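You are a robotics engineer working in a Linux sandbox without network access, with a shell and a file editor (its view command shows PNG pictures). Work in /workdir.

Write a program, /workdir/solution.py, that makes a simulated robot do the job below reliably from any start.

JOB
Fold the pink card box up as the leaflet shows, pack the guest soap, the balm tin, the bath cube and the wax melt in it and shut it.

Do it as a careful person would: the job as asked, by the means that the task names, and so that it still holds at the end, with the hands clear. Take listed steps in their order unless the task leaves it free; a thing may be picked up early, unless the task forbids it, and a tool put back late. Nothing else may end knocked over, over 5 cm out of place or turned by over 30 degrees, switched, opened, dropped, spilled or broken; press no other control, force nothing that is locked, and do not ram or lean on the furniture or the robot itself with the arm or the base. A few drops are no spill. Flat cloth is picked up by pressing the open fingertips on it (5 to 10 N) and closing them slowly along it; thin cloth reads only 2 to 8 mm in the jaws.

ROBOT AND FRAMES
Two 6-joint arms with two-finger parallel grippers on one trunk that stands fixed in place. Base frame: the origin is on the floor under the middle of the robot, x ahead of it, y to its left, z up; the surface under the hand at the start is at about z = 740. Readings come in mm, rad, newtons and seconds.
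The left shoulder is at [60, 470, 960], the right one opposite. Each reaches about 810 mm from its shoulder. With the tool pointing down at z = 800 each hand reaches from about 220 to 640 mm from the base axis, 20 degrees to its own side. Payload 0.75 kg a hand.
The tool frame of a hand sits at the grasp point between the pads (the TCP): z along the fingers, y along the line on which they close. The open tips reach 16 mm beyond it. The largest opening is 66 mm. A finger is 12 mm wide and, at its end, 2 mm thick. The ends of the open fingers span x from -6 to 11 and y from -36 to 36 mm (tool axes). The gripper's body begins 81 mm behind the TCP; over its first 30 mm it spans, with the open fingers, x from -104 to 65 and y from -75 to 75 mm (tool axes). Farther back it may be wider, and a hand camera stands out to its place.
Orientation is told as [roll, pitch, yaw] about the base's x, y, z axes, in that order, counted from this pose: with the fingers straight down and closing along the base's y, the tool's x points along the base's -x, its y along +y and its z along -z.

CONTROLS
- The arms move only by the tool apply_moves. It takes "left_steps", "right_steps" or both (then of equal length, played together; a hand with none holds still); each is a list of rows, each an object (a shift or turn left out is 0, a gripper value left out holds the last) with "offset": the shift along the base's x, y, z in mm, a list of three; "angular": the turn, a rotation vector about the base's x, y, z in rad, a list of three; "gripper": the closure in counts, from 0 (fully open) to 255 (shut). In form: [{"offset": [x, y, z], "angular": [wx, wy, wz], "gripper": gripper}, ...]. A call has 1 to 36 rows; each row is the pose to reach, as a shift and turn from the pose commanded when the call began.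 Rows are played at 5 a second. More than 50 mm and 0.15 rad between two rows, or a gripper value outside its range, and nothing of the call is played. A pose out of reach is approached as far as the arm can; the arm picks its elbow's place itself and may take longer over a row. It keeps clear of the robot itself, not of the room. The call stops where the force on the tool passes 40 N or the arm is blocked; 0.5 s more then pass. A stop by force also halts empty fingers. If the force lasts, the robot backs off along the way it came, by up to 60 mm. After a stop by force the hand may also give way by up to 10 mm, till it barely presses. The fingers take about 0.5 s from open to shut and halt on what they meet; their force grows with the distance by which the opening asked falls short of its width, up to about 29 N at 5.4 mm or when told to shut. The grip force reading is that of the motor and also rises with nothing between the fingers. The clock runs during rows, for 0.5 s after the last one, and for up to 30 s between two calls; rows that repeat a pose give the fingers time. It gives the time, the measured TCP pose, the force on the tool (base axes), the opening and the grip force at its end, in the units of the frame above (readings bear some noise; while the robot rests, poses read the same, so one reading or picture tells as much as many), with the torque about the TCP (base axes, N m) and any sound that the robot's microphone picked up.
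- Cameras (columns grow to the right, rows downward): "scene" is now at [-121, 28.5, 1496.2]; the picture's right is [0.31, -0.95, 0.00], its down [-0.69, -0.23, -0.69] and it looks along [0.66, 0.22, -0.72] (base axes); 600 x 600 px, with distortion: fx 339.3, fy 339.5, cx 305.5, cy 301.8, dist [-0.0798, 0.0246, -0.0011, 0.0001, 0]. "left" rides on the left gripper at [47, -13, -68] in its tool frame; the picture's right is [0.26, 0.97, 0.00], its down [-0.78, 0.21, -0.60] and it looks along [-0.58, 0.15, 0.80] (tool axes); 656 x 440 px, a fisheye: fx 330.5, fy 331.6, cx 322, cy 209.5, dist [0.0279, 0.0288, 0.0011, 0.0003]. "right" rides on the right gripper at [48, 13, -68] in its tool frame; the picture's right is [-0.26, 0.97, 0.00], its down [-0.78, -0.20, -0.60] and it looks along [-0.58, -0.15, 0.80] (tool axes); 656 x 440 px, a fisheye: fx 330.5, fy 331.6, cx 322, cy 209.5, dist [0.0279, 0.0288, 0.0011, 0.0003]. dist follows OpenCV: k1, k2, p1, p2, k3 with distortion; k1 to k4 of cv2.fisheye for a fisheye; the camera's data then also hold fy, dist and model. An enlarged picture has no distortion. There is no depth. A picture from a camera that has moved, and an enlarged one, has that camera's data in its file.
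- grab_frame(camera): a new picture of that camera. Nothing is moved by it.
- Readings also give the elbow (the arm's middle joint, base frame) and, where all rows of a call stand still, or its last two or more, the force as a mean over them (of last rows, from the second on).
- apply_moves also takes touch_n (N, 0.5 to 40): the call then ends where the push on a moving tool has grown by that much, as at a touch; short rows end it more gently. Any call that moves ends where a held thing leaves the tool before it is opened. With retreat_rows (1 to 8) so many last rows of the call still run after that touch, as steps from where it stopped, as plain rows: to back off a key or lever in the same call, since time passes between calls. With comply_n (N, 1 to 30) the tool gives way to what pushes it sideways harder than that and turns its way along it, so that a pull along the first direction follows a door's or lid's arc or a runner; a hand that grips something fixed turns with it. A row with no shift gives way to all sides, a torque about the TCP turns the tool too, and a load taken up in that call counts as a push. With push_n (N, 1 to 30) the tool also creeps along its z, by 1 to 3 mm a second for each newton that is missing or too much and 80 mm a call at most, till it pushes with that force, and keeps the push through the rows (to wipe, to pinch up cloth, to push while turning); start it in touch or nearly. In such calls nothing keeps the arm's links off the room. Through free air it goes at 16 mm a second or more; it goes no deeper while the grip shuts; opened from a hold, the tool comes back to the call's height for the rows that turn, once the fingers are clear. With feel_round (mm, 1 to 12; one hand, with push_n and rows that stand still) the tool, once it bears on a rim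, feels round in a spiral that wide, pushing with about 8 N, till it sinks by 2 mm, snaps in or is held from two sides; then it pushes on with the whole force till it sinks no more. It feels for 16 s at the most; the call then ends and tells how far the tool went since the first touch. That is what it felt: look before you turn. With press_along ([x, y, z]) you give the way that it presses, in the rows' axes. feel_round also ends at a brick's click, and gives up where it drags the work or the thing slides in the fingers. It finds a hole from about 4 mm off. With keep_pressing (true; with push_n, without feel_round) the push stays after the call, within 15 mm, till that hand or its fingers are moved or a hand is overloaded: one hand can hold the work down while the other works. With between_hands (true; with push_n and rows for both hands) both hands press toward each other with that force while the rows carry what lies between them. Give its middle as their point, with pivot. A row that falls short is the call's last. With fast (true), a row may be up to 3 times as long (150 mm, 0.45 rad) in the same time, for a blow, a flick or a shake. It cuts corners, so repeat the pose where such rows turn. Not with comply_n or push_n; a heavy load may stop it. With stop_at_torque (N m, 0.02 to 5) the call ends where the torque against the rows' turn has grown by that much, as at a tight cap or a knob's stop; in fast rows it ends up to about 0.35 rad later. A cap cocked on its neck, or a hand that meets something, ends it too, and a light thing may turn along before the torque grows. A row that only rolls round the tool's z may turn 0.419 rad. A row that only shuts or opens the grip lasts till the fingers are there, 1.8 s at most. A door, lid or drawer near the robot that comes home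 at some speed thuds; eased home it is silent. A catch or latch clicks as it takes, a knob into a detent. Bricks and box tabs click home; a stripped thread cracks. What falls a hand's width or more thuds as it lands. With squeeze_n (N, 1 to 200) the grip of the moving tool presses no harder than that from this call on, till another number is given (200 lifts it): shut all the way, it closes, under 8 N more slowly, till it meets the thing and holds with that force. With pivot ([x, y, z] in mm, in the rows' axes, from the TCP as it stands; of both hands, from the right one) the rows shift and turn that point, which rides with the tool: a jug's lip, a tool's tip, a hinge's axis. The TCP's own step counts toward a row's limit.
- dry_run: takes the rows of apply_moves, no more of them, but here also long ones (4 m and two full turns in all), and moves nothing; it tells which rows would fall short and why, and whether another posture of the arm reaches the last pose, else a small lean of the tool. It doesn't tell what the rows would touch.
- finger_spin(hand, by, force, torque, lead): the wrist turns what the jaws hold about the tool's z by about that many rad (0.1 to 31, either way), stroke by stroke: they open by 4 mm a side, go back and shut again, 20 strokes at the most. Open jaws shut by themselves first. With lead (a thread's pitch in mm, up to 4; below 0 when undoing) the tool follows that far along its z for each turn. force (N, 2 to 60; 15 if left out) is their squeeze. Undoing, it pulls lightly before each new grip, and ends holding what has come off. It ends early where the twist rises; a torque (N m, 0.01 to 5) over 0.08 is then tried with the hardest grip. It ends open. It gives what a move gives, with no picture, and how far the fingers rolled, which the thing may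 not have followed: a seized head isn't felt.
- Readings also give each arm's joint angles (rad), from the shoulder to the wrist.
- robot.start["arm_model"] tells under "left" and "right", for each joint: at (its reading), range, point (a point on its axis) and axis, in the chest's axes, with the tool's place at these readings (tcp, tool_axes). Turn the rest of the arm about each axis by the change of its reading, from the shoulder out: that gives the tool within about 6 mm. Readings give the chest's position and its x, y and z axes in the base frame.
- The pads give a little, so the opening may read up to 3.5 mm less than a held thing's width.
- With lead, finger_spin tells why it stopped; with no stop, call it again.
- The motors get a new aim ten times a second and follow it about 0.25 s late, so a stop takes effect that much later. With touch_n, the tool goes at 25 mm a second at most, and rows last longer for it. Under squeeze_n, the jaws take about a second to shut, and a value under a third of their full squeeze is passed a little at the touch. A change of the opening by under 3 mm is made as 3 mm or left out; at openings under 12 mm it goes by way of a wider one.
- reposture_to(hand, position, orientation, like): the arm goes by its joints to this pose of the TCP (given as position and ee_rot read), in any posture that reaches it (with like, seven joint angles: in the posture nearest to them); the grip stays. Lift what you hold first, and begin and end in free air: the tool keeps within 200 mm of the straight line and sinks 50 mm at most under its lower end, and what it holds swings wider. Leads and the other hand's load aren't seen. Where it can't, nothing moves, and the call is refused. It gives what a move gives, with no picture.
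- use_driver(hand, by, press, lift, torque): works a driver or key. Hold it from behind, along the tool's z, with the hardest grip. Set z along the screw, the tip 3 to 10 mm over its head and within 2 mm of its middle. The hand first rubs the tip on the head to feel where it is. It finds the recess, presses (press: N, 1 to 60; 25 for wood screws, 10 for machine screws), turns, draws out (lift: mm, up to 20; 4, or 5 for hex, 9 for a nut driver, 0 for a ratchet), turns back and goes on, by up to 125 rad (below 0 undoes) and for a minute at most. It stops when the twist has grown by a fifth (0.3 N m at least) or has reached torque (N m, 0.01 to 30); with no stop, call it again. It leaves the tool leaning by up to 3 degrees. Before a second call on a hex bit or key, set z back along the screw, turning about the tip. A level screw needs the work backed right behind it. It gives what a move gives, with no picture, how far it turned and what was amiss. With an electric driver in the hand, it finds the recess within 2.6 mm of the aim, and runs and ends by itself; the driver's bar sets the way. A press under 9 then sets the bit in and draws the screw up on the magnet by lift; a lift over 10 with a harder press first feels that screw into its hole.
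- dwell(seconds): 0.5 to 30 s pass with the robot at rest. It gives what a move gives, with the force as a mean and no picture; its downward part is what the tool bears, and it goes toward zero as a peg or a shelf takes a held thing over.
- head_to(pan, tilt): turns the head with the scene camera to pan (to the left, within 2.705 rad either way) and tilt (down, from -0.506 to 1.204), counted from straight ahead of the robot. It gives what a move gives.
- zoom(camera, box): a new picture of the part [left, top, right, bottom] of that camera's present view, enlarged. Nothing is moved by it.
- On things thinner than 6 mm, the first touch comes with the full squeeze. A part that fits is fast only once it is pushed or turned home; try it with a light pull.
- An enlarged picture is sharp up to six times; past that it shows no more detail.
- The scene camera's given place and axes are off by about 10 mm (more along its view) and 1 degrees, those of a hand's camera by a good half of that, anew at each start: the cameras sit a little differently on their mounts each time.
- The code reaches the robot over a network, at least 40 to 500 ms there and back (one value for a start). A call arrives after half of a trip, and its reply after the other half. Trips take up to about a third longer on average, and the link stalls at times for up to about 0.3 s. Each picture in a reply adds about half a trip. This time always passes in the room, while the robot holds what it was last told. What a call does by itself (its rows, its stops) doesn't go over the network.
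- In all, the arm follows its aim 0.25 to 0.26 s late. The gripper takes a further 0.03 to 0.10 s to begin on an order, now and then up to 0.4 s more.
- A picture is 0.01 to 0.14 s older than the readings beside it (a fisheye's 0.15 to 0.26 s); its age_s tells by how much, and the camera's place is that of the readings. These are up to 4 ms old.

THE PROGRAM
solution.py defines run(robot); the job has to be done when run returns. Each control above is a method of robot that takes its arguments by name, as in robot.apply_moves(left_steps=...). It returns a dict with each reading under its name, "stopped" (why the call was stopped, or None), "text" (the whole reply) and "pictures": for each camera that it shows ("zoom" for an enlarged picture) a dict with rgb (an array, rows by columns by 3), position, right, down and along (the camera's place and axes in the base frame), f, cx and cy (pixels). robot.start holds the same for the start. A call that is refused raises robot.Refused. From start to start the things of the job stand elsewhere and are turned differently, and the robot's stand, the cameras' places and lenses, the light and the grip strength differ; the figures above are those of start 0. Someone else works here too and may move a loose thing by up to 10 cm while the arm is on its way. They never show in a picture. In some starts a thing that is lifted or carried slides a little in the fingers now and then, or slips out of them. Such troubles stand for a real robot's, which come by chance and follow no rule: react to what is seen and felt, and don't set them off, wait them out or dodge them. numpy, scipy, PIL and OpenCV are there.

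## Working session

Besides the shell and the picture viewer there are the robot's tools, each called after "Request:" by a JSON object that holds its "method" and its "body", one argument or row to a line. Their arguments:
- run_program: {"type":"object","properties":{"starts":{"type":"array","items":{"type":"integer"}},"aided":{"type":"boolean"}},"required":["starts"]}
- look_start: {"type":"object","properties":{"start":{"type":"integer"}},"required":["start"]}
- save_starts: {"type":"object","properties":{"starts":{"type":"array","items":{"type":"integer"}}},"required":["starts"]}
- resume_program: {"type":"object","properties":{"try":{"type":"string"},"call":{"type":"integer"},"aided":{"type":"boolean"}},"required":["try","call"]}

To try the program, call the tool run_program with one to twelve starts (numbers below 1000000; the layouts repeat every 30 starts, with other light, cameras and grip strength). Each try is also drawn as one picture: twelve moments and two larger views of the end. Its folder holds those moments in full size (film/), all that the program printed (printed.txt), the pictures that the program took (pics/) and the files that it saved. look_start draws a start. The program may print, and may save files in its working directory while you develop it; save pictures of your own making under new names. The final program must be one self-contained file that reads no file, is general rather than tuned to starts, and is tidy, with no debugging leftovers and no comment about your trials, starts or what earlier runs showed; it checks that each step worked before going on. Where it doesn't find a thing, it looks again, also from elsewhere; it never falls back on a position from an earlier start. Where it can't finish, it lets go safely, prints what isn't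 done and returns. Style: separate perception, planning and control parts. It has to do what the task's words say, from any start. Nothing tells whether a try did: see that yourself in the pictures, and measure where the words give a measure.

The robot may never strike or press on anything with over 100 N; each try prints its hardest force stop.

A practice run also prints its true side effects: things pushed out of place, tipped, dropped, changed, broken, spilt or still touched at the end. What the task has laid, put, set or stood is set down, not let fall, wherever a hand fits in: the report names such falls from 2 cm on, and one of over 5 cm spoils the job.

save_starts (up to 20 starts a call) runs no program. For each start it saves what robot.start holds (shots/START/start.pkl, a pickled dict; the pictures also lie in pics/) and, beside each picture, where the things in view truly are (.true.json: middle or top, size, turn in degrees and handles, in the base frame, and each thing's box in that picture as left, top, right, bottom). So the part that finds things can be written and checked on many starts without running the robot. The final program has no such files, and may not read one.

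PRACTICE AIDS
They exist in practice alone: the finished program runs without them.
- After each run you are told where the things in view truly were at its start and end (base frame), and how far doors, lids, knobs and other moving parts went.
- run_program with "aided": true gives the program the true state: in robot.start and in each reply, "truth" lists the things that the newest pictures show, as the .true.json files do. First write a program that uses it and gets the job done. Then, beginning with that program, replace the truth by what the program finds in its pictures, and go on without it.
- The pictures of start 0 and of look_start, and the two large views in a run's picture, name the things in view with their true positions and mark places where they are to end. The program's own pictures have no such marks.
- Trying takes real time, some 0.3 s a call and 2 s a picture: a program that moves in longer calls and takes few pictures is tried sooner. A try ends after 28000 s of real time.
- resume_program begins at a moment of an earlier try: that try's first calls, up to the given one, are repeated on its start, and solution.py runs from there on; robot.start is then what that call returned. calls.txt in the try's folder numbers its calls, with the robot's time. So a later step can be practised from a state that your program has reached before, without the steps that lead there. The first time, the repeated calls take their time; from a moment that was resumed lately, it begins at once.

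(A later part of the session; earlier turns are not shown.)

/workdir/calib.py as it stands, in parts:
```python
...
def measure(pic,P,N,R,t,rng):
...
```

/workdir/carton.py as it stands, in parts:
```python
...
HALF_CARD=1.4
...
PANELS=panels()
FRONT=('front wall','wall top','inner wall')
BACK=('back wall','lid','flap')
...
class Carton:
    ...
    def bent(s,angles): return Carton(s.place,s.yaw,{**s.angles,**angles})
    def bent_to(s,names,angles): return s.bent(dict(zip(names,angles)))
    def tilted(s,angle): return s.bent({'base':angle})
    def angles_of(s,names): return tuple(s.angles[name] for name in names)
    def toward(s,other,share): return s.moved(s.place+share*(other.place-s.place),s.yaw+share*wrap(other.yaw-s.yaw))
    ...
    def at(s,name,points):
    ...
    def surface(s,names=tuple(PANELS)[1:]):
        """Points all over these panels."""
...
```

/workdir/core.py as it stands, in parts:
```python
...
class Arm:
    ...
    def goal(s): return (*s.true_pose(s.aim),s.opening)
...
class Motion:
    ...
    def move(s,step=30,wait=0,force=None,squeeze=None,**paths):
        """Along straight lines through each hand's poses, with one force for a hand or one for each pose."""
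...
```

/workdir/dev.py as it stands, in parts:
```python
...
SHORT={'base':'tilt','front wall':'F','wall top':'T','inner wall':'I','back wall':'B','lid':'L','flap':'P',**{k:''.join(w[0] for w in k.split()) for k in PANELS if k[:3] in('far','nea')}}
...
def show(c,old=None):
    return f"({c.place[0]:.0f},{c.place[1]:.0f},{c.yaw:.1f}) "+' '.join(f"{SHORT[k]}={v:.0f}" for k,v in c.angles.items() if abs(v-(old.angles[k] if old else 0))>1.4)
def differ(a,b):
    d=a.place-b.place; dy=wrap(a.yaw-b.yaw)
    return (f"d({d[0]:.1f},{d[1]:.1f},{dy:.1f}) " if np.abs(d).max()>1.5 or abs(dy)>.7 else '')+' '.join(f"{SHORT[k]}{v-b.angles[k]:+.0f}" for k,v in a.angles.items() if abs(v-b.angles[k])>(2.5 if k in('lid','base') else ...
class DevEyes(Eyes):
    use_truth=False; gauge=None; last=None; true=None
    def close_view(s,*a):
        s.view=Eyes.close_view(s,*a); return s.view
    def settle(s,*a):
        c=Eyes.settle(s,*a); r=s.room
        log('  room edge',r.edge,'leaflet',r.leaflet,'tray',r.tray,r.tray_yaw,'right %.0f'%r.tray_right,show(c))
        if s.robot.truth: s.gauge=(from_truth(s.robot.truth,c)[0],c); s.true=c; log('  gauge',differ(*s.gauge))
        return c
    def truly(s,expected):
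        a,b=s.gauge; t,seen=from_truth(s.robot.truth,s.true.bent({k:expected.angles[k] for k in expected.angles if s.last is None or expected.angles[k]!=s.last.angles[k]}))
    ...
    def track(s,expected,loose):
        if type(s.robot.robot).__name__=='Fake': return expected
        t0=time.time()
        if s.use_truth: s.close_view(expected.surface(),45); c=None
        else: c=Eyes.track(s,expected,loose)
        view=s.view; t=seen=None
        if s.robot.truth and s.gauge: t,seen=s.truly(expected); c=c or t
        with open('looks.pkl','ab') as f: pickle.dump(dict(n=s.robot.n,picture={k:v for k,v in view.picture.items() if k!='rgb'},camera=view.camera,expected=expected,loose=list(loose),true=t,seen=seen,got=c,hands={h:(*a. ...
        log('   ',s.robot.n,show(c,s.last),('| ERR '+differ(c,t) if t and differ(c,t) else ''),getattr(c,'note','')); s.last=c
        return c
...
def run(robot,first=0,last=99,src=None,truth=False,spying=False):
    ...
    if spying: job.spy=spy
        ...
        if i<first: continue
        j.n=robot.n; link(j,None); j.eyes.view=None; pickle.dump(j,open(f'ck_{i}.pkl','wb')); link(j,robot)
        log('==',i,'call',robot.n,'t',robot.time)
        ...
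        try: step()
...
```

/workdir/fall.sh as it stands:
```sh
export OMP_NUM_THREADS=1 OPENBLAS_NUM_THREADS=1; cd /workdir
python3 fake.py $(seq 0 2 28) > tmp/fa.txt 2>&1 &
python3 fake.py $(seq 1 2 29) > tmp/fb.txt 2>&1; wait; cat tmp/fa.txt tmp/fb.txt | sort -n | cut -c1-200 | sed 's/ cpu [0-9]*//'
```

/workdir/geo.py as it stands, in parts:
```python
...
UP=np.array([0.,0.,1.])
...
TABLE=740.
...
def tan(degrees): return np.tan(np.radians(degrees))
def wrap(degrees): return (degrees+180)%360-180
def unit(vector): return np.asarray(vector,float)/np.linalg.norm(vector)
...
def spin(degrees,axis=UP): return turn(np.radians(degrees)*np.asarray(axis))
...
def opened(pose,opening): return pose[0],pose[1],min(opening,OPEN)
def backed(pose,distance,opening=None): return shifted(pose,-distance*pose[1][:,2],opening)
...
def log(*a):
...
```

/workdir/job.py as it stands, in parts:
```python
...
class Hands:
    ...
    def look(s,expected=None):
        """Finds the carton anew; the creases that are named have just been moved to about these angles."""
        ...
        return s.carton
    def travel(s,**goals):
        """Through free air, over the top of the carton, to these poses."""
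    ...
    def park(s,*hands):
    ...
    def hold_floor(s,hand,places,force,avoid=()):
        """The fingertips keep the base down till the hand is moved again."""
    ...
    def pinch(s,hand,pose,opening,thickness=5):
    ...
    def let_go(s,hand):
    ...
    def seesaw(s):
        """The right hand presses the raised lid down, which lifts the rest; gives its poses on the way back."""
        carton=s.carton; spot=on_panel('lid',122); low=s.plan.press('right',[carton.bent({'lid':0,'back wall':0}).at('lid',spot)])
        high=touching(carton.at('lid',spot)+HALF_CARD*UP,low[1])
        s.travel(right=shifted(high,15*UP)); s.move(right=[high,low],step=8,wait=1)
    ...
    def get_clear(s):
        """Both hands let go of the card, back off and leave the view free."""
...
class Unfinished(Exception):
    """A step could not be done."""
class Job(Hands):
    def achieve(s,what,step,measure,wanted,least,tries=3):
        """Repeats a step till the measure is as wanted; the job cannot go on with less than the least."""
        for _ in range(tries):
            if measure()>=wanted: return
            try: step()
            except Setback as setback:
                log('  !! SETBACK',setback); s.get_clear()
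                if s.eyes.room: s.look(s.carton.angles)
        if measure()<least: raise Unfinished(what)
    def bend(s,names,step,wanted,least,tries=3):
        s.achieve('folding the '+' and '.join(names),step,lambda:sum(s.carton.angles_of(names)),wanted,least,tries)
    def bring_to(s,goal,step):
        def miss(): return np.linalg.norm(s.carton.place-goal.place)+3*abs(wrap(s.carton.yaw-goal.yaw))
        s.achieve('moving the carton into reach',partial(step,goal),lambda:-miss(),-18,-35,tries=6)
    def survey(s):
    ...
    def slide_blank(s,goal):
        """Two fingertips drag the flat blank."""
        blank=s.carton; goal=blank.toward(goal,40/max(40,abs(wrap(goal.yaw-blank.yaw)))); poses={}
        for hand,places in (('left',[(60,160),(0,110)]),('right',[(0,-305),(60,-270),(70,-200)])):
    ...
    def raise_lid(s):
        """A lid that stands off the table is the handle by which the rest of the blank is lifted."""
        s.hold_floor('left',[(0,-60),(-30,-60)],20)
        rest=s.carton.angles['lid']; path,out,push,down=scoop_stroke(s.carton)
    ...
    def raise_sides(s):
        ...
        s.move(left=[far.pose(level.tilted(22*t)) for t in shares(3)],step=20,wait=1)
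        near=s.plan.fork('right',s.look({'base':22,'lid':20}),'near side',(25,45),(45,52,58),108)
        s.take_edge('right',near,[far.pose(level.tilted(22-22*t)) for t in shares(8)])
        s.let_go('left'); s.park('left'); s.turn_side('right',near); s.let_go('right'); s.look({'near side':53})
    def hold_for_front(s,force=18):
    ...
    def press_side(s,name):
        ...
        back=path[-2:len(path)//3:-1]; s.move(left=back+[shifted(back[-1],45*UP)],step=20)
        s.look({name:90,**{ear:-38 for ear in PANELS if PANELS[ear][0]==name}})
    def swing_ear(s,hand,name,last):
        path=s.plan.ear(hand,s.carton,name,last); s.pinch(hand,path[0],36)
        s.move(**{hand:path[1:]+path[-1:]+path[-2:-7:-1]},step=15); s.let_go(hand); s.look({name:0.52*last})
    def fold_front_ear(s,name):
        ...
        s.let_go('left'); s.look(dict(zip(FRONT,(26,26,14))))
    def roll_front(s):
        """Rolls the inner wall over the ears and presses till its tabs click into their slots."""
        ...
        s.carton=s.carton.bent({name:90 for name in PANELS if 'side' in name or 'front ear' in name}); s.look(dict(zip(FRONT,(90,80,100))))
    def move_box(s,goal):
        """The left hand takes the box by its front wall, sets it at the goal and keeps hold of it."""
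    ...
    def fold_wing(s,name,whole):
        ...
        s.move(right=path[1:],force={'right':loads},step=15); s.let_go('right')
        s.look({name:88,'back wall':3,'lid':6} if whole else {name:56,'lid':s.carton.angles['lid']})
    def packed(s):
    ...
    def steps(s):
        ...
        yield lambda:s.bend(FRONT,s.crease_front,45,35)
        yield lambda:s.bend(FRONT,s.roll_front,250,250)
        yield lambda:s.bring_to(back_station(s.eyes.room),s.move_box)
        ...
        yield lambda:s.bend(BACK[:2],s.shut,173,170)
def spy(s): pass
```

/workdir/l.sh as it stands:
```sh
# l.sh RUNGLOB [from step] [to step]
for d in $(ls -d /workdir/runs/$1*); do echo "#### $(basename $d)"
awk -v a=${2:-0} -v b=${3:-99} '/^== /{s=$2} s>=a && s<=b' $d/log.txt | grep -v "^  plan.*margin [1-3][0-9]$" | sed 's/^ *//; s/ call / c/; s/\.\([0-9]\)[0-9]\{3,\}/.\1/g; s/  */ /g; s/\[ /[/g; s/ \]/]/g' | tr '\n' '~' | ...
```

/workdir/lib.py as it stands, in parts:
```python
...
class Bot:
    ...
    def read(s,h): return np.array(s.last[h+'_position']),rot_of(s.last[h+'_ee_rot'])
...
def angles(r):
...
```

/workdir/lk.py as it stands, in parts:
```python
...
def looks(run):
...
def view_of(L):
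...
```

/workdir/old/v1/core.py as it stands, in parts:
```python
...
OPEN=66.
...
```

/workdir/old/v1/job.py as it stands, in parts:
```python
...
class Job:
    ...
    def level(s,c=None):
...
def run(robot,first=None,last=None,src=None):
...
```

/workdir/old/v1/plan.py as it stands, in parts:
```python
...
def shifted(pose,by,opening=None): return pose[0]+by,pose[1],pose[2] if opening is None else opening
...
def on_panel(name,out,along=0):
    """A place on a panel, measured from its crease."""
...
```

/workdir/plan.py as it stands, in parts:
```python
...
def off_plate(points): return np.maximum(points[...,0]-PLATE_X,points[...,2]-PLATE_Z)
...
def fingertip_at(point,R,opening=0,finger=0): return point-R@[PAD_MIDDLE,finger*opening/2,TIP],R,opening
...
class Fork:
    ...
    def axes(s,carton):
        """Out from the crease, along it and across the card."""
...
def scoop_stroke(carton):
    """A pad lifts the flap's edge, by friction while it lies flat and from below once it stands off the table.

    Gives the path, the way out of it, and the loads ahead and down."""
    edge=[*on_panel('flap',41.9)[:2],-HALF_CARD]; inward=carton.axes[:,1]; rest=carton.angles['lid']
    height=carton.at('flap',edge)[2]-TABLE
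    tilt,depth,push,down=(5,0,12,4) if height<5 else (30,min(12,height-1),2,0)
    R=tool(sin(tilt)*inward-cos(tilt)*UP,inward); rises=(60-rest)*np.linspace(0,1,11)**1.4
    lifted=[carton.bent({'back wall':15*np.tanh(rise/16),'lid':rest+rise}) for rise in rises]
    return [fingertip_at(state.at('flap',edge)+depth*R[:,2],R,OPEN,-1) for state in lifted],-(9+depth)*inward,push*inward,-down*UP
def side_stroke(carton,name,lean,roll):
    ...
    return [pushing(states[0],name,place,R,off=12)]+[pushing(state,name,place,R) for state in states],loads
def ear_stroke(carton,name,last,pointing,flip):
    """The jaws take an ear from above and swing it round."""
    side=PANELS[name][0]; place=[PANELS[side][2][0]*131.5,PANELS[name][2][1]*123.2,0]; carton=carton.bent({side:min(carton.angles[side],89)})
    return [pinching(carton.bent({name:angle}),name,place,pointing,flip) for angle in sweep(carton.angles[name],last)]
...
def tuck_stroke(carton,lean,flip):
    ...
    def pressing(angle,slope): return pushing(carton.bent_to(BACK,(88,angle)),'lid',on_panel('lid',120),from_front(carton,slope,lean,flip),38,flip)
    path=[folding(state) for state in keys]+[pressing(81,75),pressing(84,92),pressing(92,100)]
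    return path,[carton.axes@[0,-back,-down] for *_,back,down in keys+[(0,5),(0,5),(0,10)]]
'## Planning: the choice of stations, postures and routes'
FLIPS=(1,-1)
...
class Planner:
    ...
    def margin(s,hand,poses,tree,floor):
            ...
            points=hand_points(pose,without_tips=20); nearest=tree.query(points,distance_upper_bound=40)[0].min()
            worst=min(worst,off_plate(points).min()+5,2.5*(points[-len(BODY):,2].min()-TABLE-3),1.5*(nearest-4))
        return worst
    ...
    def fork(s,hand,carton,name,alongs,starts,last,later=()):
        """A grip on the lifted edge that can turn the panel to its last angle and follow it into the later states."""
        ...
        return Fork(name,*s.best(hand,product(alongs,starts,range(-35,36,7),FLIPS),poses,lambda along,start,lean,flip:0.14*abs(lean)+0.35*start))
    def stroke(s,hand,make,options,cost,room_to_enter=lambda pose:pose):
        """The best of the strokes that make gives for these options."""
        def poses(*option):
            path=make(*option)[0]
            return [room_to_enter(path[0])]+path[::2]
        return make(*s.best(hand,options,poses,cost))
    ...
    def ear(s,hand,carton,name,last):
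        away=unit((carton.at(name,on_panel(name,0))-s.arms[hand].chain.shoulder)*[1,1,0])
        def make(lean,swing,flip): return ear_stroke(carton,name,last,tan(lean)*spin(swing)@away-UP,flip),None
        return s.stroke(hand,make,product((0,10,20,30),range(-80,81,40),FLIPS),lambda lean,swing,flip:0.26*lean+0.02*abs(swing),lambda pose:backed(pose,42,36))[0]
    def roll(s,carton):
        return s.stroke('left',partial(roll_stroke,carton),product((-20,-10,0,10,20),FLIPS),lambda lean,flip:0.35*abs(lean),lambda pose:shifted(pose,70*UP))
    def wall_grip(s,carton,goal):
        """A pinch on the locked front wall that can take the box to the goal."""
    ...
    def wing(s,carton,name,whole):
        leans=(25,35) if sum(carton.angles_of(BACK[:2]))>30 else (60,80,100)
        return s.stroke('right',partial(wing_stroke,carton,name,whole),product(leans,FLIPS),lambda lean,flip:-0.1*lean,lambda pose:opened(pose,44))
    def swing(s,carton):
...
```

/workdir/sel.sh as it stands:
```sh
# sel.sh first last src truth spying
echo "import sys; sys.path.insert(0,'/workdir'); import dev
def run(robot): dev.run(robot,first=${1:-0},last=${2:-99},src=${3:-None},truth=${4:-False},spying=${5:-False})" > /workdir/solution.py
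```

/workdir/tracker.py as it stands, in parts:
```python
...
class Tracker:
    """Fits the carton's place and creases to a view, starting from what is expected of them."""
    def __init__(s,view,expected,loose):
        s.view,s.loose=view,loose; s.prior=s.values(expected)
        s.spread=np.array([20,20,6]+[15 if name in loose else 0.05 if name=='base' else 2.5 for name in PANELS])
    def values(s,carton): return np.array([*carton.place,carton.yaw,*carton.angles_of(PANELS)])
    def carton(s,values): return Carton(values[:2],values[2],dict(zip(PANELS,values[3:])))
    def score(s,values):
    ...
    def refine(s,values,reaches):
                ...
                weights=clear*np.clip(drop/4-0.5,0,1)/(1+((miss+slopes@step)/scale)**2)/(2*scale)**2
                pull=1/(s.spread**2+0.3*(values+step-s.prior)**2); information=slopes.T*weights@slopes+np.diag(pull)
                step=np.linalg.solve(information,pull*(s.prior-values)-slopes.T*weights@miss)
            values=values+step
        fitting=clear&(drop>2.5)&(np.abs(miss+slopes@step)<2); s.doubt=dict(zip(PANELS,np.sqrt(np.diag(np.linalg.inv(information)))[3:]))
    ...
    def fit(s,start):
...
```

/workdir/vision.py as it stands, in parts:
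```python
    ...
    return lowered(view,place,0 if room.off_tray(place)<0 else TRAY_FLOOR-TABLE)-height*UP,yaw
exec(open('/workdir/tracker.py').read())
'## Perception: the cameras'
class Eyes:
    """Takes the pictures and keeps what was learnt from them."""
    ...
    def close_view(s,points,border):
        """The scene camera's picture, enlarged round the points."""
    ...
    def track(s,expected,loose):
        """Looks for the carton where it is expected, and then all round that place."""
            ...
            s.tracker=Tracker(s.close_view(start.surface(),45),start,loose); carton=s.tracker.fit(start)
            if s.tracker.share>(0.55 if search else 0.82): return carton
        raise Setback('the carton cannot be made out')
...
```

```bash
cd /workdir; python3 - <<'EOF'
def sub(f,*pairs):
    t=open(f).read()
    for a,b in pairs:
        assert t.count(a)==1,(f,a,t.count(a)); t=t.replace(a,b)
    open(f,'w').write(t)
open('ed.py','w').write('''def sub(f,*pairs):
    t=open(f).read()
    for a,b in pairs:
        assert t.count(a)==1,(f,a,t.count(a)); t=t.replace(a,b)
    open(f,'w').write(t)
def cut(f,a,b,new):
    t=open(f).read(); i=t.index(a); j=t.index(b,i+1) if b else len(t); open(f,'w').write(t[:i]+new+t[j:])
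''')
from ed import cut
sub('plan.py',("15*np.tanh(rise/16)","4*np.tanh(rise/16)"),
 ("off_plate(points).min()+5,","2*off_plate(points).min(),"),
 ("def ear_stroke(carton,name,last,pointing,flip):","def ear_stroke(carton,name,last,out,pointing,flip):"),
 ("PANELS[name][2][1]*123.2,0]","PANELS[name][2][1]*(78.2+out),0]"),
 ("room_to_enter=lambda pose:pose):","entry=lambda pose:[]):"),
 ("return [room_to_enter(path[0])]+path[::2]","return entry(path[0])+path[::2]"),
 ("lambda pose:shifted(pose,70*UP))\n    def wall_grip","lambda pose:[shifted(pose,70*UP)])\n    def wall_grip"),
 ("lambda pose:opened(pose,44))","lambda pose:[opened(pose,44)])"),
 ("def make(lean,swing,flip): return ear_stroke(carton,name,last,tan(lean)*spin(swing)@away-UP,flip),None","def make(out,lean,swing,flip): return ear_stroke(carton,name,last,out,tan(lean)*spin(swing)@away-UP,flip),None\n        options=product((45,34),(0,10,20,30),range(-120,121,40),FLIPS)"),
 ("product((0,10,20,30),range(-80,81,40),FLIPS),lambda lean,swing,flip:0.26*lean+0.02*abs(swing),lambda pose:backed(pose,42,36))[0]","options,lambda out,lean,swing,flip:0.26*lean+0.02*abs(swing)-0.5*(out-45),lambda pose:[backed(pose,45,30),opened(pose,30)])[0]"))
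sub('vision.py',("0.55 if search else 0.82","0.6 if search else 0.86"))
sub('job.py',("s.hold_floor('left',[(0,-60),(-30,-60)],20)","s.hold_floor('left',[(0,-110),(-35,-106),(-70,-102)],20,[s.carton.bent({'lid':60}).surface(BACK)])"),
 ("'back wall':0})\n    def turn_side","}); s.carton=s.carton.bent({'back wall':0})\n    def turn_side"),
 ("s.look({'lid':min(rest+13,24),}); s.carton=s.carton.bent({'back wall':0})","s.look({'lid':min(rest+13,24)})"),
 ("goal=blank.toward(goal,40/max(40,abs(wrap(goal.yaw-blank.yaw))))","goal=blank.toward(goal,48/max(40,abs(wrap(goal.yaw-blank.yaw))))"),
 ("lambda:-miss(),-18,-35,tries=6","lambda:-miss(),-15,-35,tries=6"),
 ("""        near=s.plan.fork('right',s.look({'base':22,'lid':20}),'near side',(25,45),(45,52,58),108)
""","""        s.carton=level.tilted(s.look({'base':22,'lid':20}).angles['base']); near=s.plan.fork('right',s.carton,'near side',(25,45),(45,52,58),108)
"""),
 ("        s.look({name:90,**{ear:-38","        s.inspect('left',{name:90,**{ear:-38"),
 ("s.pinch(hand,path[0],36)","s.pinch(hand,path[0],30)"),
 ("s.let_go(hand); s.look({name:0.52*last})","s.let_go(hand); s.inspect(hand,{name:0.52*last})"),
 ("s.look({name:88,'back wall':3,'lid':6} if whole","s.inspect('right',{name:88,'back wall':3,'lid':6} if whole"),
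 ("    def travel(s,**goals):",'''    def inspect(s,hand,expected):
        """Looks at the crease that is named first, again with the hand out of the way if that hides it."""
        s.look(expected)
        if s.eyes.tracker.doubt[next(iter(expected))]>6: s.park(hand); s.look(expected)
    def travel(s,**goals):'''),
 ("yield lambda:s.bend(FRONT,s.roll_front,250,250)","yield lambda:(s.bend(FRONT,s.roll_front,235,235),s.achieve('locking the front wall',s.lock_front,s.clicks,2,0,tries=2))"))
cut('job.py',"    def achieve","    def bend",'''    def achieve(s,what,step,measure,wanted,least,tries=3):
        """Repeats a step till the measure is as wanted; the job cannot go on with less than the least."""
        for _ in range(tries):
            if measure()>=wanted: return
            try: step()
            except Setback as setback: log('  !! SETBACK',setback); s.start_afresh()
        if measure()<least: raise Unfinished(what)
    def start_afresh(s):
        s.get_clear()
        try:
            if s.eyes.room: s.look(s.carton.angles)
        except Setback: raise Unfinished('finding the carton again') from None
''')
cut('job.py',"    def roll_front","    def move_box",'''    def clicks(s): return s.motion.heard.count('click')
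    def roll_front(s):
        """Rolls the inner wall over the ears and closes the jaws on the double wall."""
        s.hold_for_front(); path,loads=s.plan.roll(s.carton); arm=s.arms['left']; s.motion.heard=''
        s.travel(left=path[0]); s.move(left=path[1:-4],force={'left':loads[:-4]},step=12)
        s.move(left=path[-4:-2],force={'left':loads[-4:-2]},step=6,wait=1)
        s.move(left=path[-2:],right=[s.arms['right'].goal()],force={'left':loads[-2:],'right':-10*UP},step=6,wait=2)
        for _ in range(4):
            s.move(left=[opened(path[-1],arm.width+3),opened(path[-1],0)],force={'left':loads[-1]},wait=2)
            if arm.width<10.5: break
        log('    width',arm.width); s.press_wall_home(shifted(path[-1],1.5*s.carton.axes[:,1],0))
    def lock_front(s):
        pose=s.plan.wall_grip(s.carton,s.carton); s.pinch('left',pose,40,thickness=11); s.press_wall_home(pose)
    def press_wall_home(s,pose):
        """With a light grip, so that the inner wall can slide down till its tabs click into their slots."""
        arm=s.arms['left']
        for push in (22,26,26):
            s.move(left=[pose],force={'left':-8*UP},wait=1,squeeze=9); s.move(left=[shifted(pose,-3*UP)],force={'left':-push*UP},wait=3)
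            log('    width',arm.width,s.motion.heard)
            if s.clicks()>1: break
            s.move(left=[opened(pose,arm.width+3),pose],wait=2,squeeze=200)
        s.move(left=[opened(pose,40),opened(pose,40),shifted(pose,60*UP,40)],squeeze=200)
        s.carton=s.carton.bent({name:90 for name in PANELS if 'side' in name or 'front ear' in name})
        if sum(s.look(dict(zip(FRONT,LOCKED))).angles_of(FRONT))>235: s.carton=s.carton.bent_to(FRONT,LOCKED)
''')
sub('carton.py',("BACK=(","LOCKED=(90,80,100)\nBACK=("))
sub('plan.py',("pressing(92,100)]","pressing(90,100)]"),("(0,5),(0,10)]]","(0,5),(0,8)]]"))
sub('dev.py',("if type(s.robot.robot).__name__=='Fake': return expected","if type(s.robot.robot).__name__=='Fake': s.tracker=Sure(); return expected"),
 ("class DevEyes","class Sure:\n    doubt=dict.fromkeys(PANELS,0); share=1\nclass DevEyes"),
 ("        if s.use_truth: s.close_view(expected.surface(),45); c=None\n        else: c=Eyes.track(s,expected,loose)\n","        c=Eyes.track(s,expected,loose); note=('q%.2f'%s.tracker.share if s.tracker.share<.9 else '')+''.join(f' {SHORT[k]}~' for k in loose if s.tracker.doubt[k]>6 and len(loose)<9 and k not in FRONT)\n"),
 ("; c=c or t",""),("getattr(c,'note','')","note"),
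 ("('| ERR '+differ(c,t) if t and differ(c,t) else '')","('ERR '+differ(c,t,seen) if t and differ(c,t,seen) else '')"),
 ("def differ(a,b):","def differ(a,b,seen=()):"),("if abs(v-b.angles[k])>(2.5 if k in('lid','base') else 4))","if (k in seen or k=='base') and abs(v-b.angles[k])>(3.5 if k in('lid','base') else 6))"),
 ("j.eyes.view=None;","j.eyes.view=j.eyes.tracker=None;"),
 ("abs(v-(old.angles[k] if old else 0))>1.4","abs(v-(old.angles[k] if old else 0))>2.4"))
EOF
grep -n "def raise_lid" -A8 job.py | tail -3; bash fall.sh | grep -v "^[0-9]* T [0-9.]* $" | tr '\n' ';'
```

```text
120-        s.move(right=path[-2:4:-1],force={'right':push},step=25); s.move(right=[shifted(path[5],30*unit(out))])
121-        s.look({'lid':min(rest+13,24)})
122-    def turn_side(s,hand,fork):
0 T 534.6 2l:-0 | 3:route left (0, 0) -7;1 T 539.0 4l:2 | 19l:7;2 T 21.0 2l:-2 | 2:right hand cannot reach | 2:UNFINISHED folding the lid;3 T 540.2 4l:2;4 T 544.4 2l:0 | 4l:2;5 T 521.0 2l:-2 | 3:route left (0, 0) -8;6 T 545.0 4l:4;7 T 541.2 2l:6 | 4l:2;8 T 3.6 1:left no room | 1:UNFINISHED moving the carton into reach;9 T 537.4 2l:-1 | 3:route left (0, 0) -7;10 T 531.4 2l:-1 | 3:route left (0, 0) -8;11 T 517.4 4l:2;12 T 20.4 2:left no room | 2:UNFINISHED folding the lid;13 T 521.4 2l:-1 | 3:route left (0, 0) -8;14 T 516.8 2l:4 | 4l:2;15 T 536.6 4l:2 | 19l:5;16 T 549.6 2l:1 | 4l:2;17 T 542.6 2l:6 | 4l:2;18 T 526.8 2l:1 | 3:route left (0, 0) -7;19 T 536.6 2l:-2;20 T 528.8 2l:0 | 3:route left (0, 0) -8;21 T 534.8 2l:-1;22 T 532.8 2l:-1 | 3:route left (0, 0) -7;23 T 537.4 4l:2;24 T 536.0 2l:-1 | 3:route left (0, 0) -8;25 T 547.6 2l:0 | 4l:2;26 T 535.6 2l:-3 | 3:route left (0, 0) -7;27 T 532.6 2l:-0 | 3:route left (0, 0) -7;28 T 520.4 2l:-2 | 3:route left (0, 0) -7;29 T 543.8 4l:2;
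```

```bash
cd /workdir; python3 - <<'EOF'
from ed import *
sub('plan.py',("4*np.tanh(rise/16)","12*np.tanh(rise/16)"),
 ("Gives the path, the way out of it, and the loads ahead and down.","Gives the path, its loads, the way out of it and the load that keeps the fingertip down at first."),
 ("    return [fingertip_at(state.at('flap',edge)+depth*R[:,2],R,OPEN,-1) for state in lifted],-(9+depth)*inward,push*inward,-down*UP",
  "    path=[fingertip_at(state.at('flap',edge)+depth*R[:,2],R,OPEN,-1) for state in lifted]\n    return path,np.outer(np.interp(rises,[0,20],[push,12]),inward),-(9+depth)*inward,-down*UP"))
cut('job.py',"        s.hold_floor('left',[(0,-110)","    def turn_side","""        s.hold_floor('left',[(0,-60),(-30,-60)],20)
        rest=s.carton.angles['lid']; path,loads,out,down=scoop_stroke(s.carton)
        s.travel(right=shifted(path[0],20*UP+out)); s.move(right=[shifted(path[0],out)],force={'right':down},step=8)
        s.move(right=path[:1],force={'right':loads[0]+down},step=4); s.move(right=path[1:],force={'right':loads[1:]},step=45,wait=2)
        s.move(right=path[-2:4:-1],force={'right':loads[0]},step=25); s.move(right=[shifted(path[5],30*unit(out))])
        s.look({'lid':min(rest+13,24),'back wall':s.carton.angles['back wall']})
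""")
sub('job.py',("def spy(s): pass","""def run(robot):
    job=Job(robot)
    try:
        for step in job.steps(): step()
    except (Unfinished,Setback,robot.Refused) as trouble:
        job.get_clear(); print(f'Not done: {trouble}, and all that comes after it.')
def spy(s): pass"""))
EOF
bash fall.sh | grep -v "^[0-9]* T [0-9.]* $" | tr '\n' ';'; bash sel.sh 0 99 None False True
```

```text
1 T 542.4 4l:2 | 19l:7;2 T 21.0 2:right hand cannot reach | 2:UNFINISHED folding the lid;3 T 543.2 4l:2;4 T 540.2 4l:2;6 T 550.2 4l:4;7 T 536.8 4l:2;8 T 3.6 1:left no room | 1:UNFINISHED moving the carton into reach;11 T 520.4 4l:2;12 T 520.2 4l:2 | 6l:5 | 19l:4;14 T 516.6 4l:2;15 T 542.2 4l:2 | 19l:5;16 T 545.4 4l:2;17 T 538.0 4l:2;23 T 542.6 4l:2;25 T 536.8 4l:2;29 T 532.8 4l:2;
```

```bash
cd /workdir; python3 - <<'EOF'
from ed import *
sub('plan.py',("edge=[*on_panel('flap',41.9)[:2],-HALF_CARD]","edge=[*on_panel('flap',41.9,-30)[:2],-HALF_CARD]"))
sub('job.py',("s.hold_floor('left',[(0,-60),(-30,-60)],20)","s.hold_floor('left',[(-30,-60),(-30,-40)],20)"))
EOF
OMP_NUM_THREADS=1 python3 fake.py 2 12 19
```

```text
2 T 520.0 cpu 8 19l:4
12 T 520.4 cpu 9 4l:2 | 6l:5 | 19l:4
19 T 544.8 cpu 9 
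```

Request:
{"method": "run_program", "body": {
  "starts": [2,12],
  "aided": true
}}

```text
start 2: the program ran to its end; ended at 280 s after 109 calls; force stops 0; side effects: none; picture: runs/064_start2/film.png
truly, at the start (base frame, mm): pink card box middle [438.0, -58.0, 741.0], turned 169.0 degrees; guest soap middle [637.0, 255.0, 757.0], turned 89.0 degrees; pink card box inside top [438.0, -60.0, 743.0], turned 169.0 degrees; balm tin middle [571.0, 283.0, 755.0], turned 85.0 degrees; bath cube middle [502.0, 259.0, 758.0], turned 78.0 degrees; wax melt middle [436.0, 285.0, 755.0], turned 91.0 degrees; treat tray middle [538.0, 280.0, 745.0], turned 85.0 degrees; pink card box right side middle [318.0, -36.0, 741.0], turned to -0.0 degrees (shut 90.0, open 0.0); pink card box right front ear middle [338.0, 70.0, 741.0], turned to -0.0 degrees (shut 90.0, open 0.0); pink card box right back ear middle [299.0, -141.0, 741.0], turned to 0.0 degrees (shut 90.0, open 0.0); pink card box inner wall middle [468.0, 104.0, 741.0], turned to -0.0 degrees (shut 90.0, open 0.0); pink card box wall top middle [463.0, 76.0, 741.0], turned to -0.0 degrees (shut 90.0, open 0.0); pink card box front wall middle [458.0, 47.0, 741.0], turned to -0.0 degrees (shut 90.0, open 0.0); pink card box back wall middle [418.0, -164.0, 741.0], turned to -0.0 degrees (shut 90.0, open 0.0); pink card box right lid wing middle [289.0, -247.0, 741.0], turned to 0.0 degrees (shut 90.0, open 0.0); purple t-shirt middle [675.0, 494.0, 780.0], its own corners (two of the hem, then the upper outer ends) [[671.0, 414.0, 746.0], [652.0, 489.0, 745.0], [773.0, 510.0, 745.0], [602.0, 433.0, 747.0]], the middle of its top edge [727.0, 584.0, 745.0], 17% lying open
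truly, at the end (base frame, mm): pink card box middle [398.0, -37.0, 741.0], turned -147.0 degrees; guest soap middle [637.0, 255.0, 757.0], turned 89.0 degrees; pink card box inside top [399.0, -39.0, 743.0], turned -147.0 degrees; balm tin middle [571.0, 283.0, 755.0], turned 85.0 degrees; bath cube middle [502.0, 259.0, 758.0], turned 78.0 degrees; wax melt middle [436.0, 285.0, 755.0], turned 91.0 degrees; pink card box right lid wing middle [420.0, -276.0, 742.0], turned to 0.1 degrees (shut 90.0, open 0.0); pink card box right back ear middle [354.0, -193.0, 742.0], turned to 0.3 degrees (shut 90.0, open 0.0); treat tray middle [538.0, 280.0, 745.0], turned 85.0 degrees; pink card box lid flap middle [565.0, -294.0, 742.0], turned to 0.2 degrees (shut 90.0, open 0.0); pink card box lid middle [512.0, -213.0, 742.0], turned to -0.0 degrees (shut 90.0, open 0.0); pink card box inner wall middle [308.0, 101.0, 742.0], turned to 0.1 degrees (shut 90.0, open 0.0); pink card box left front ear middle [441.0, 119.0, 742.0], turned to 0.2 degrees (shut 90.0, open 0.0); pink card box back wall middle [456.0, -127.0, 742.0], turned to 0.0 degrees (shut 90.0, open 0.0); pink card box right side middle [295.0, -104.0, 742.0], turned to 0.4 degrees (shut 90.0, open 0.0); purple t-shirt middle [675.0, 494.0, 780.0], its own corners (two of the hem, then the upper outer ends) [[671.0, 414.0, 746.0], [652.0, 489.0, 745.0], [773.0, 510.0, 745.0], [602.0, 433.0, 747.0]], the middle of its top edge [727.0, 584.0, 745.0], 17% lying open
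truly, parts that move: pink card box right side turns from 90 (shut) to 0 (open) degrees: -0 at the start, -0 to 0.4 on the way, 0.4 at the end; pink card box right front ear turns from 90 (shut) to 0 (open) degrees: -0 at the start, -0 to -0 on the way, -0 at the end; pink card box right back ear turns from 90 (shut) to 0 (open) degrees: 0 at the start, 0 to 0.3 on the way, 0.3 at the end; pink card box inner wall turns from 90 (shut) to 0 (open) degrees: -0 at the start, -0 to 0.2 on the way, 0.1 at the end; pink card box wall top turns from 90 (shut) to 0 (open) degrees: -0 at the start, -0.2 to -0 on the way, -0.1 at the end; pink card box front wall turns from 90 (shut) to 0 (open) degrees: -0 at the start, -0 to 0.2 on the way, 0.1 at the end; pink card box back wall turns from 90 (shut) to 0 (open) degrees: -0 at the start, -0 to 0.1 on the way, 0 at the end; pink card box right lid wing turns from 90 (shut) to 0 (open) degrees: 0 at the start, 0 to 0.1 on the way, 0.1 at the end

start 12: the program ran to its end; ended at 229 s after 101 calls; force stops 0; side effects: none; picture: runs/064_start12/film.png
truly, at the start (base frame, mm): pink card box middle [406.0, -98.0, 741.0], turned 161.0 degrees; guest soap middle [349.0, 233.0, 757.0], turned -88.0 degrees; pink card box inside top [405.0, -100.0, 743.0], turned 161.0 degrees; balm tin middle [416.0, 209.0, 755.0], turned -92.0 degrees; bath cube middle [483.0, 236.0, 758.0], turned -99.0 degrees; wax melt middle [550.0, 214.0, 755.0], turned -86.0 degrees; pink card box right side middle [291.0, -57.0, 741.0], turned to 0.0 degrees (shut 90.0, open 0.0); pink card box right front ear middle [327.0, 44.0, 741.0], turned to -0.0 degrees (shut 90.0, open 0.0); pink card box front wall middle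 [442.0, 3.0, 741.0], turned to -0.0 degrees (shut 90.0, open 0.0); pink card box right back ear middle [256.0, -158.0, 741.0], turned to 0.0 degrees (shut 90.0, open 0.0); pink card box back wall middle [370.0, -199.0, 741.0], turned to -0.0 degrees (shut 90.0, open 0.0); pink card box wall top middle [451.0, 31.0, 741.0], turned to -0.0 degrees (shut 90.0, open 0.0); treat tray middle [448.0, 214.0, 745.0], turned -92.0 degrees; pink card box inner wall middle [461.0, 57.0, 741.0], turned to -0.0 degrees (shut 90.0, open 0.0); pink card box left side middle [521.0, -138.0, 741.0], turned to 0.0 degrees (shut 90.0, open 0.0); pink card box left front ear middle [557.0, -37.0, 741.0], turned to -0.0 degrees (shut 90.0, open 0.0)
truly, at the end (base frame, mm): pink card box middle [370.0, -66.0, 741.0], turned -151.0 degrees; guest soap middle [349.0, 233.0, 757.0], turned -88.0 degrees; pink card box inside top [371.0, -68.0, 743.0], turned -151.0 degrees; balm tin middle [416.0, 209.0, 755.0], turned -92.0 degrees; bath cube middle [483.0, 236.0, 758.0], turned -99.0 degrees; wax melt middle [550.0, 214.0, 755.0], turned -86.0 degrees; pink card box right lid wing middle [376.0, -306.0, 742.0], turned to 0.1 degrees (shut 90.0, open 0.0); pink card box lid flap middle [519.0, -334.0, 742.0], turned to -0.0 degrees (shut 90.0, open 0.0); pink card box right back ear middle [315.0, -219.0, 742.0], turned to 0.2 degrees (shut 90.0, open 0.0); pink card box lid middle [472.0, -249.0, 742.0], turned to -0.0 degrees (shut 90.0, open 0.0); treat tray middle [448.0, 214.0, 745.0], turned -92.0 degrees; purple t-shirt middle [625.0, 444.0, 780.0], its own corners (two of the hem, then the upper outer ends) [[621.0, 364.0, 746.0], [602.0, 439.0, 745.0], [723.0, 460.0, 745.0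], [552.0, 383.0, 747.0]], the middle of its top edge [677.0, 534.0, 745.0], 17% lying open; pink card box back wall middle [422.0, -160.0, 742.0], turned to 0.0 degrees (shut 90.0, open 0.0); returns basket middle [635.0, 435.0, 782.0], turned 0.0 degrees; blue jeans middle [631.0, -615.0, 780.0], its own corners (two of the hem, then the upper outer ends) [[500.0, -638.0, 785.0], [606.0, -714.0, 769.0], [710.0, -714.0, 746.0], [657.0, -616.0, 750.0]], the middle of its top edge [715.0, -629.0, 745.0], 22% lying open; pink card box right side middle [264.0, -125.0, 742.0], turned to 0.2 degrees (shut 90.0, open 0.0)
truly, parts that move: pink card box right side turns from 90 (shut) to 0 (open) degrees: 0 at the start, 0 to 0.2 on the way, 0.2 at the end; pink card box right front ear turns from 90 (shut) to 0 (open) degrees: -0 at the start, -0 to 0.1 on the way, 0 at the end; pink card box front wall turns from 90 (shut) to 0 (open) degrees: -0 at the start, -0 to 0.4 on the way, 0.4 at the end; pink card box right back ear turns from 90 (shut) to 0 (open) degrees: 0 at the start, 0 to 0.2 on the way, 0.2 at the end; pink card box back wall turns from 90 (shut) to 0 (open) degrees: -0 at the start, -0 to 0.1 on the way, 0 at the end; pink card box wall top turns from 90 (shut) to 0 (open) degrees: -0 at the start, -0.1 to -0 on the way, -0.1 at the end; pink card box inner wall turns from 90 (shut) to 0 (open) degrees: -0 at the start, -0 to 0.1 on the way, 0.1 at the end; pink card box left side turns from 90 (shut) to 0 (open) degrees: 0 at the start, 0 to 0.2 on the way, 0.2 at the end
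```

```bash
cd /workdir; bash l.sh 064; python3 lk.py 064 4 400 $(python3 -c "
from lk import *
for r in ('064_start2','064_start12'): print(*[L['n'] for L in looks(r)][-2:],end=' ')"); grep -n "raise_lid" -A22 old/v1/job.py | sed -n 13,22p; grep -n "def hold\b" -A8 old/v1/*.py
```

```text
#### 064_start12
== 0 c0 t 0 ; calibration [0.8 1.2 0.9 0.6 0.9 0.3 1.8 2.7 1.6 2.2 1.3 1.] ; room edge 250.0 leaflet 615.0 tray [444. 212.8 748.] 178.0 right 143 (405,-100,-19.4)  ; gauge d(1.5,1.7,-0.1) 
== 1 c34 t 93.9 ; 39 (379,-65,19.1)  ; 45 (367,-68,29.0) 
== 2 c45 t 131.1 ; 48 (368,-68,29.0)  ; 55 (368,-69,29.0) ERR L+4  ; 62 (369,-69,29.0) ERR L+4  ; 69 (369,-69,29.0) ERR L+4  ; 76 (369,-70,29.0) ERR L+4  ; 83 (369,-70,29.0) ERR L+4  ; 90 (369,-70,29.0) ERR L+4  ; 97 (369,-70,29.0) ERR L+4  ; !! UNFINISHED folding the lid
#### 064_start2
== 0 c0 t 0 ; calibration [0.7 1.2 1.4 0.5 0.7 1.7 0.7 1.1 1. 0.8 0.8 0.9] ; room edge 305.0 leaflet 690.0 tray [542.8 282. 748.] 176.0 right 207 (439,-57,-10.5)  ; gauge 
== 1 c34 t 105.0 ; 41 (391,-40,19.9)  ; 47 (397,-41,32.0)  ; 52 (401,-40,33.5) 
== 2 c52 t 157.8 ; 56 (402,-41,33.5)  ; 63 (402,-41,33.5)  ; 70 (402,-42,33.5)  ; 77 (403,-42,33.5)  ; 84 (403,-42,33.5)  ; 91 (403,-42,33.5)  ; 98 (403,-42,33.5)  ; 105 (403,-42,33.5)  ; !! UNFINISHED folding the lid
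52-            path=[edge(t) for t in rest+(rad(60)-rest)*np.linspace(0,1,11)**1.4]; out=-(9+depth)*inward
53-            push,down=(12*inward,-4*UP) if flat else (2*inward,0*UP)
54-            s.travel(right=shifted(path[0],20*UP+out))
55-            s.motion.move(right=[shifted(path[0],out)],step=8,force={'right':down})
56-            s.motion.move(right=[path[0]],step=4,force={'right':push+down})
57-            s.motion.move(right=path[1:],step=45,force={'right':push},hold=2); s.look()
58-            s.motion.move(right=path[-2:4:-1],step=25,force={'right':push})
59-            s.motion.move(right=[shifted(path[5],-25*inward)]); s.look()
60-        s.park(*HANDS); s.look()
61-    def level(s,c=None):
old/v1/job.py:22:    def hold(s,hand,pose,force):
old/v1/job.py-23-        s.travel(**{hand:shifted(pose,25*UP)})
old/v1/job.py-24-        s.motion.move(**{hand:[pose]},step=12)
old/v1/job.py-25-        s.motion.move(**{hand:[pose]},force={hand:-force*UP})
old/v1/job.py-26-    def drag(s,goal):
old/v1/job.py-27-        for _ in range(3):
old/v1/job.py-28-            c=s.carton
old/v1/job.py-29-            if np.linalg.norm(c.centre-goal.centre)<12 and abs(wrap(c.yaw()-goal.yaw()))<rad(3): return
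old/v1/job.py-30-            spots={'left':(60,160,HALF_CARD),'right':(0,-305,HALF_CARD)}
```

```bash
cd /workdir; export OMP_NUM_THREADS=1; python3 - <<'EOF'
from ed import *
sub('tracker.py',("""                pull=1/(s.spread**2+0.3*(values+step-s.prior)**2); information=slopes.T*weights@slopes+np.diag(pull)
                step=np.linalg.solve(information,pull*(s.prior-values)-slopes.T*weights@miss)
""","""                pull=1/(s.spread**2+0.3*(values+step-s.prior)**2); table=50*(s.on_table&(values+step<0))
                information=slopes.T*weights@slopes+np.diag(pull+table)
                step=np.linalg.solve(information,pull*(s.prior-values)-table*values-slopes.T*weights@miss)
"""),("else 2.5 for name in PANELS])\n","else 2.5 for name in PANELS])\n        s.on_table=np.array([False]*3+[parent=='base' for parent,*_ in PANELS.values()])\n"))
sub('plan.py',("; rest=carton.angles['lid']\n    height=carton.at('flap',edge)[2]-TABLE\n","\n    height=carton.at('flap',edge)[2]-TABLE; back,lid,flap=carton.angles_of(BACK) if height>=7 else (0,0,0)\n"),
("if height<5 else","if height<7 else"),("rises=(60-rest)*","rises=(60-lid)*"),
("carton.bent({'back wall':12*np.tanh(rise/16),'lid':rest+rise})","carton.bent_to(BACK,(back+(12-back)*np.tanh(rise/16),lid+rise,flap))"))
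EOF
python3 tt.py 064 | cut -c1-40 | tr '\n' ';' | sed 's/ [0-9.]*s / /g; s/ | *//g';  python3 tt.py 063 | grep -v "q[1]\.00.*s  | $\|q0.9[3-9].*s  | $" | tr '\n' ';'; python3 - <<'EOF'
from tt import *
for L in looks('064')[::3]:
    c=Tracker(view_of(L),L['expected'],L['loose']).fit(L['expected']); print(L['n'],np.round(c.angles_of(BACK),1),(c.at('flap',[-30,-327.6,1.4])-L['true'].at('flap',[-30,-327.6,1.4])).round(1),end='; ')
EOF
```

```text
12 39 q1.00 ;12 45 q1.00 ;12 48 q1.00 ;12 55 q1.00 ;12 62 q1.00 ;12 69 q1.00 ;12 76 q1.00 ;12 83 q1.00 ;12 90 q1.00 ;12 97 q1.00 ;2 41 q0.09 d(-9.8,31.1,21.0);2 47 q1.00 ;2 52 q1.00 ;2 56 q1.00 ;2 63 q1.00 ;2 70 q1.00 ;2 77 q1.00 ;2 84 q1.00 ;2 91 q1.00 ;2 98 q1.00 ;2 105 q1.00 ;0 66 q0.96 0.9s L+2 | ;0 74 q0.95 0.8s L+2 | ;0 82 q0.95 0.6s L+2 | ;0 90 q0.95 0.8s L+2 | ;0 98 q0.96 0.8s L+2 | ;0 106 q0.96 0.8s L+2 | ;14 62 q0.99 2.1s B+2 L-2 | ;14 69 q0.96 1.1s fs-6 | fs~3;14 71 q0.93 1.0s d(3.3,-0.4,-0.1) L+3? nw-5? | ;14 102 q0.97 2.2s fbe-30 | fbe~12;14 116 q0.99 4.5s  | T~9 I~10 P~3;14 137 q0.98 1.1s B+2 L-2 | ;14 150 q0.95 2.2s T-5 I+6 | F~5 T~11 I~11;14 163 q0.91 2.4s F-15 | T~15 I~15;14 176 q0.99 0.4s  | nbe~15;14 182 q0.99 0.4s B+2 | ;14 222 q0.96 2.6s L-11? P-5? | ;14 274 q0.96 1.8s fbe-5 | ;14 297 q0.95 1.4s B-6 L+6? | ;39 [-0.   0.3 -0.1] [-0.1  0.2  1. ]; 55 [-0.   0.2 -0.2] [0.5 0.  0.6]; 76 [-0.   0.2 -0.2] [ 0.2 -0.4  0.5]; 97 [-0.   0.2 -0.2] [0.1 0.  0.5]; 52 [-0.   0.5 -0.5] [-0.3  0.4  1.4]; 70 [-0.   0.4 -0.3] [-0.   0.1  0.9]; 91 [-0.   0.4 -0.3] [0.2 0.3 0.9]; 
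```

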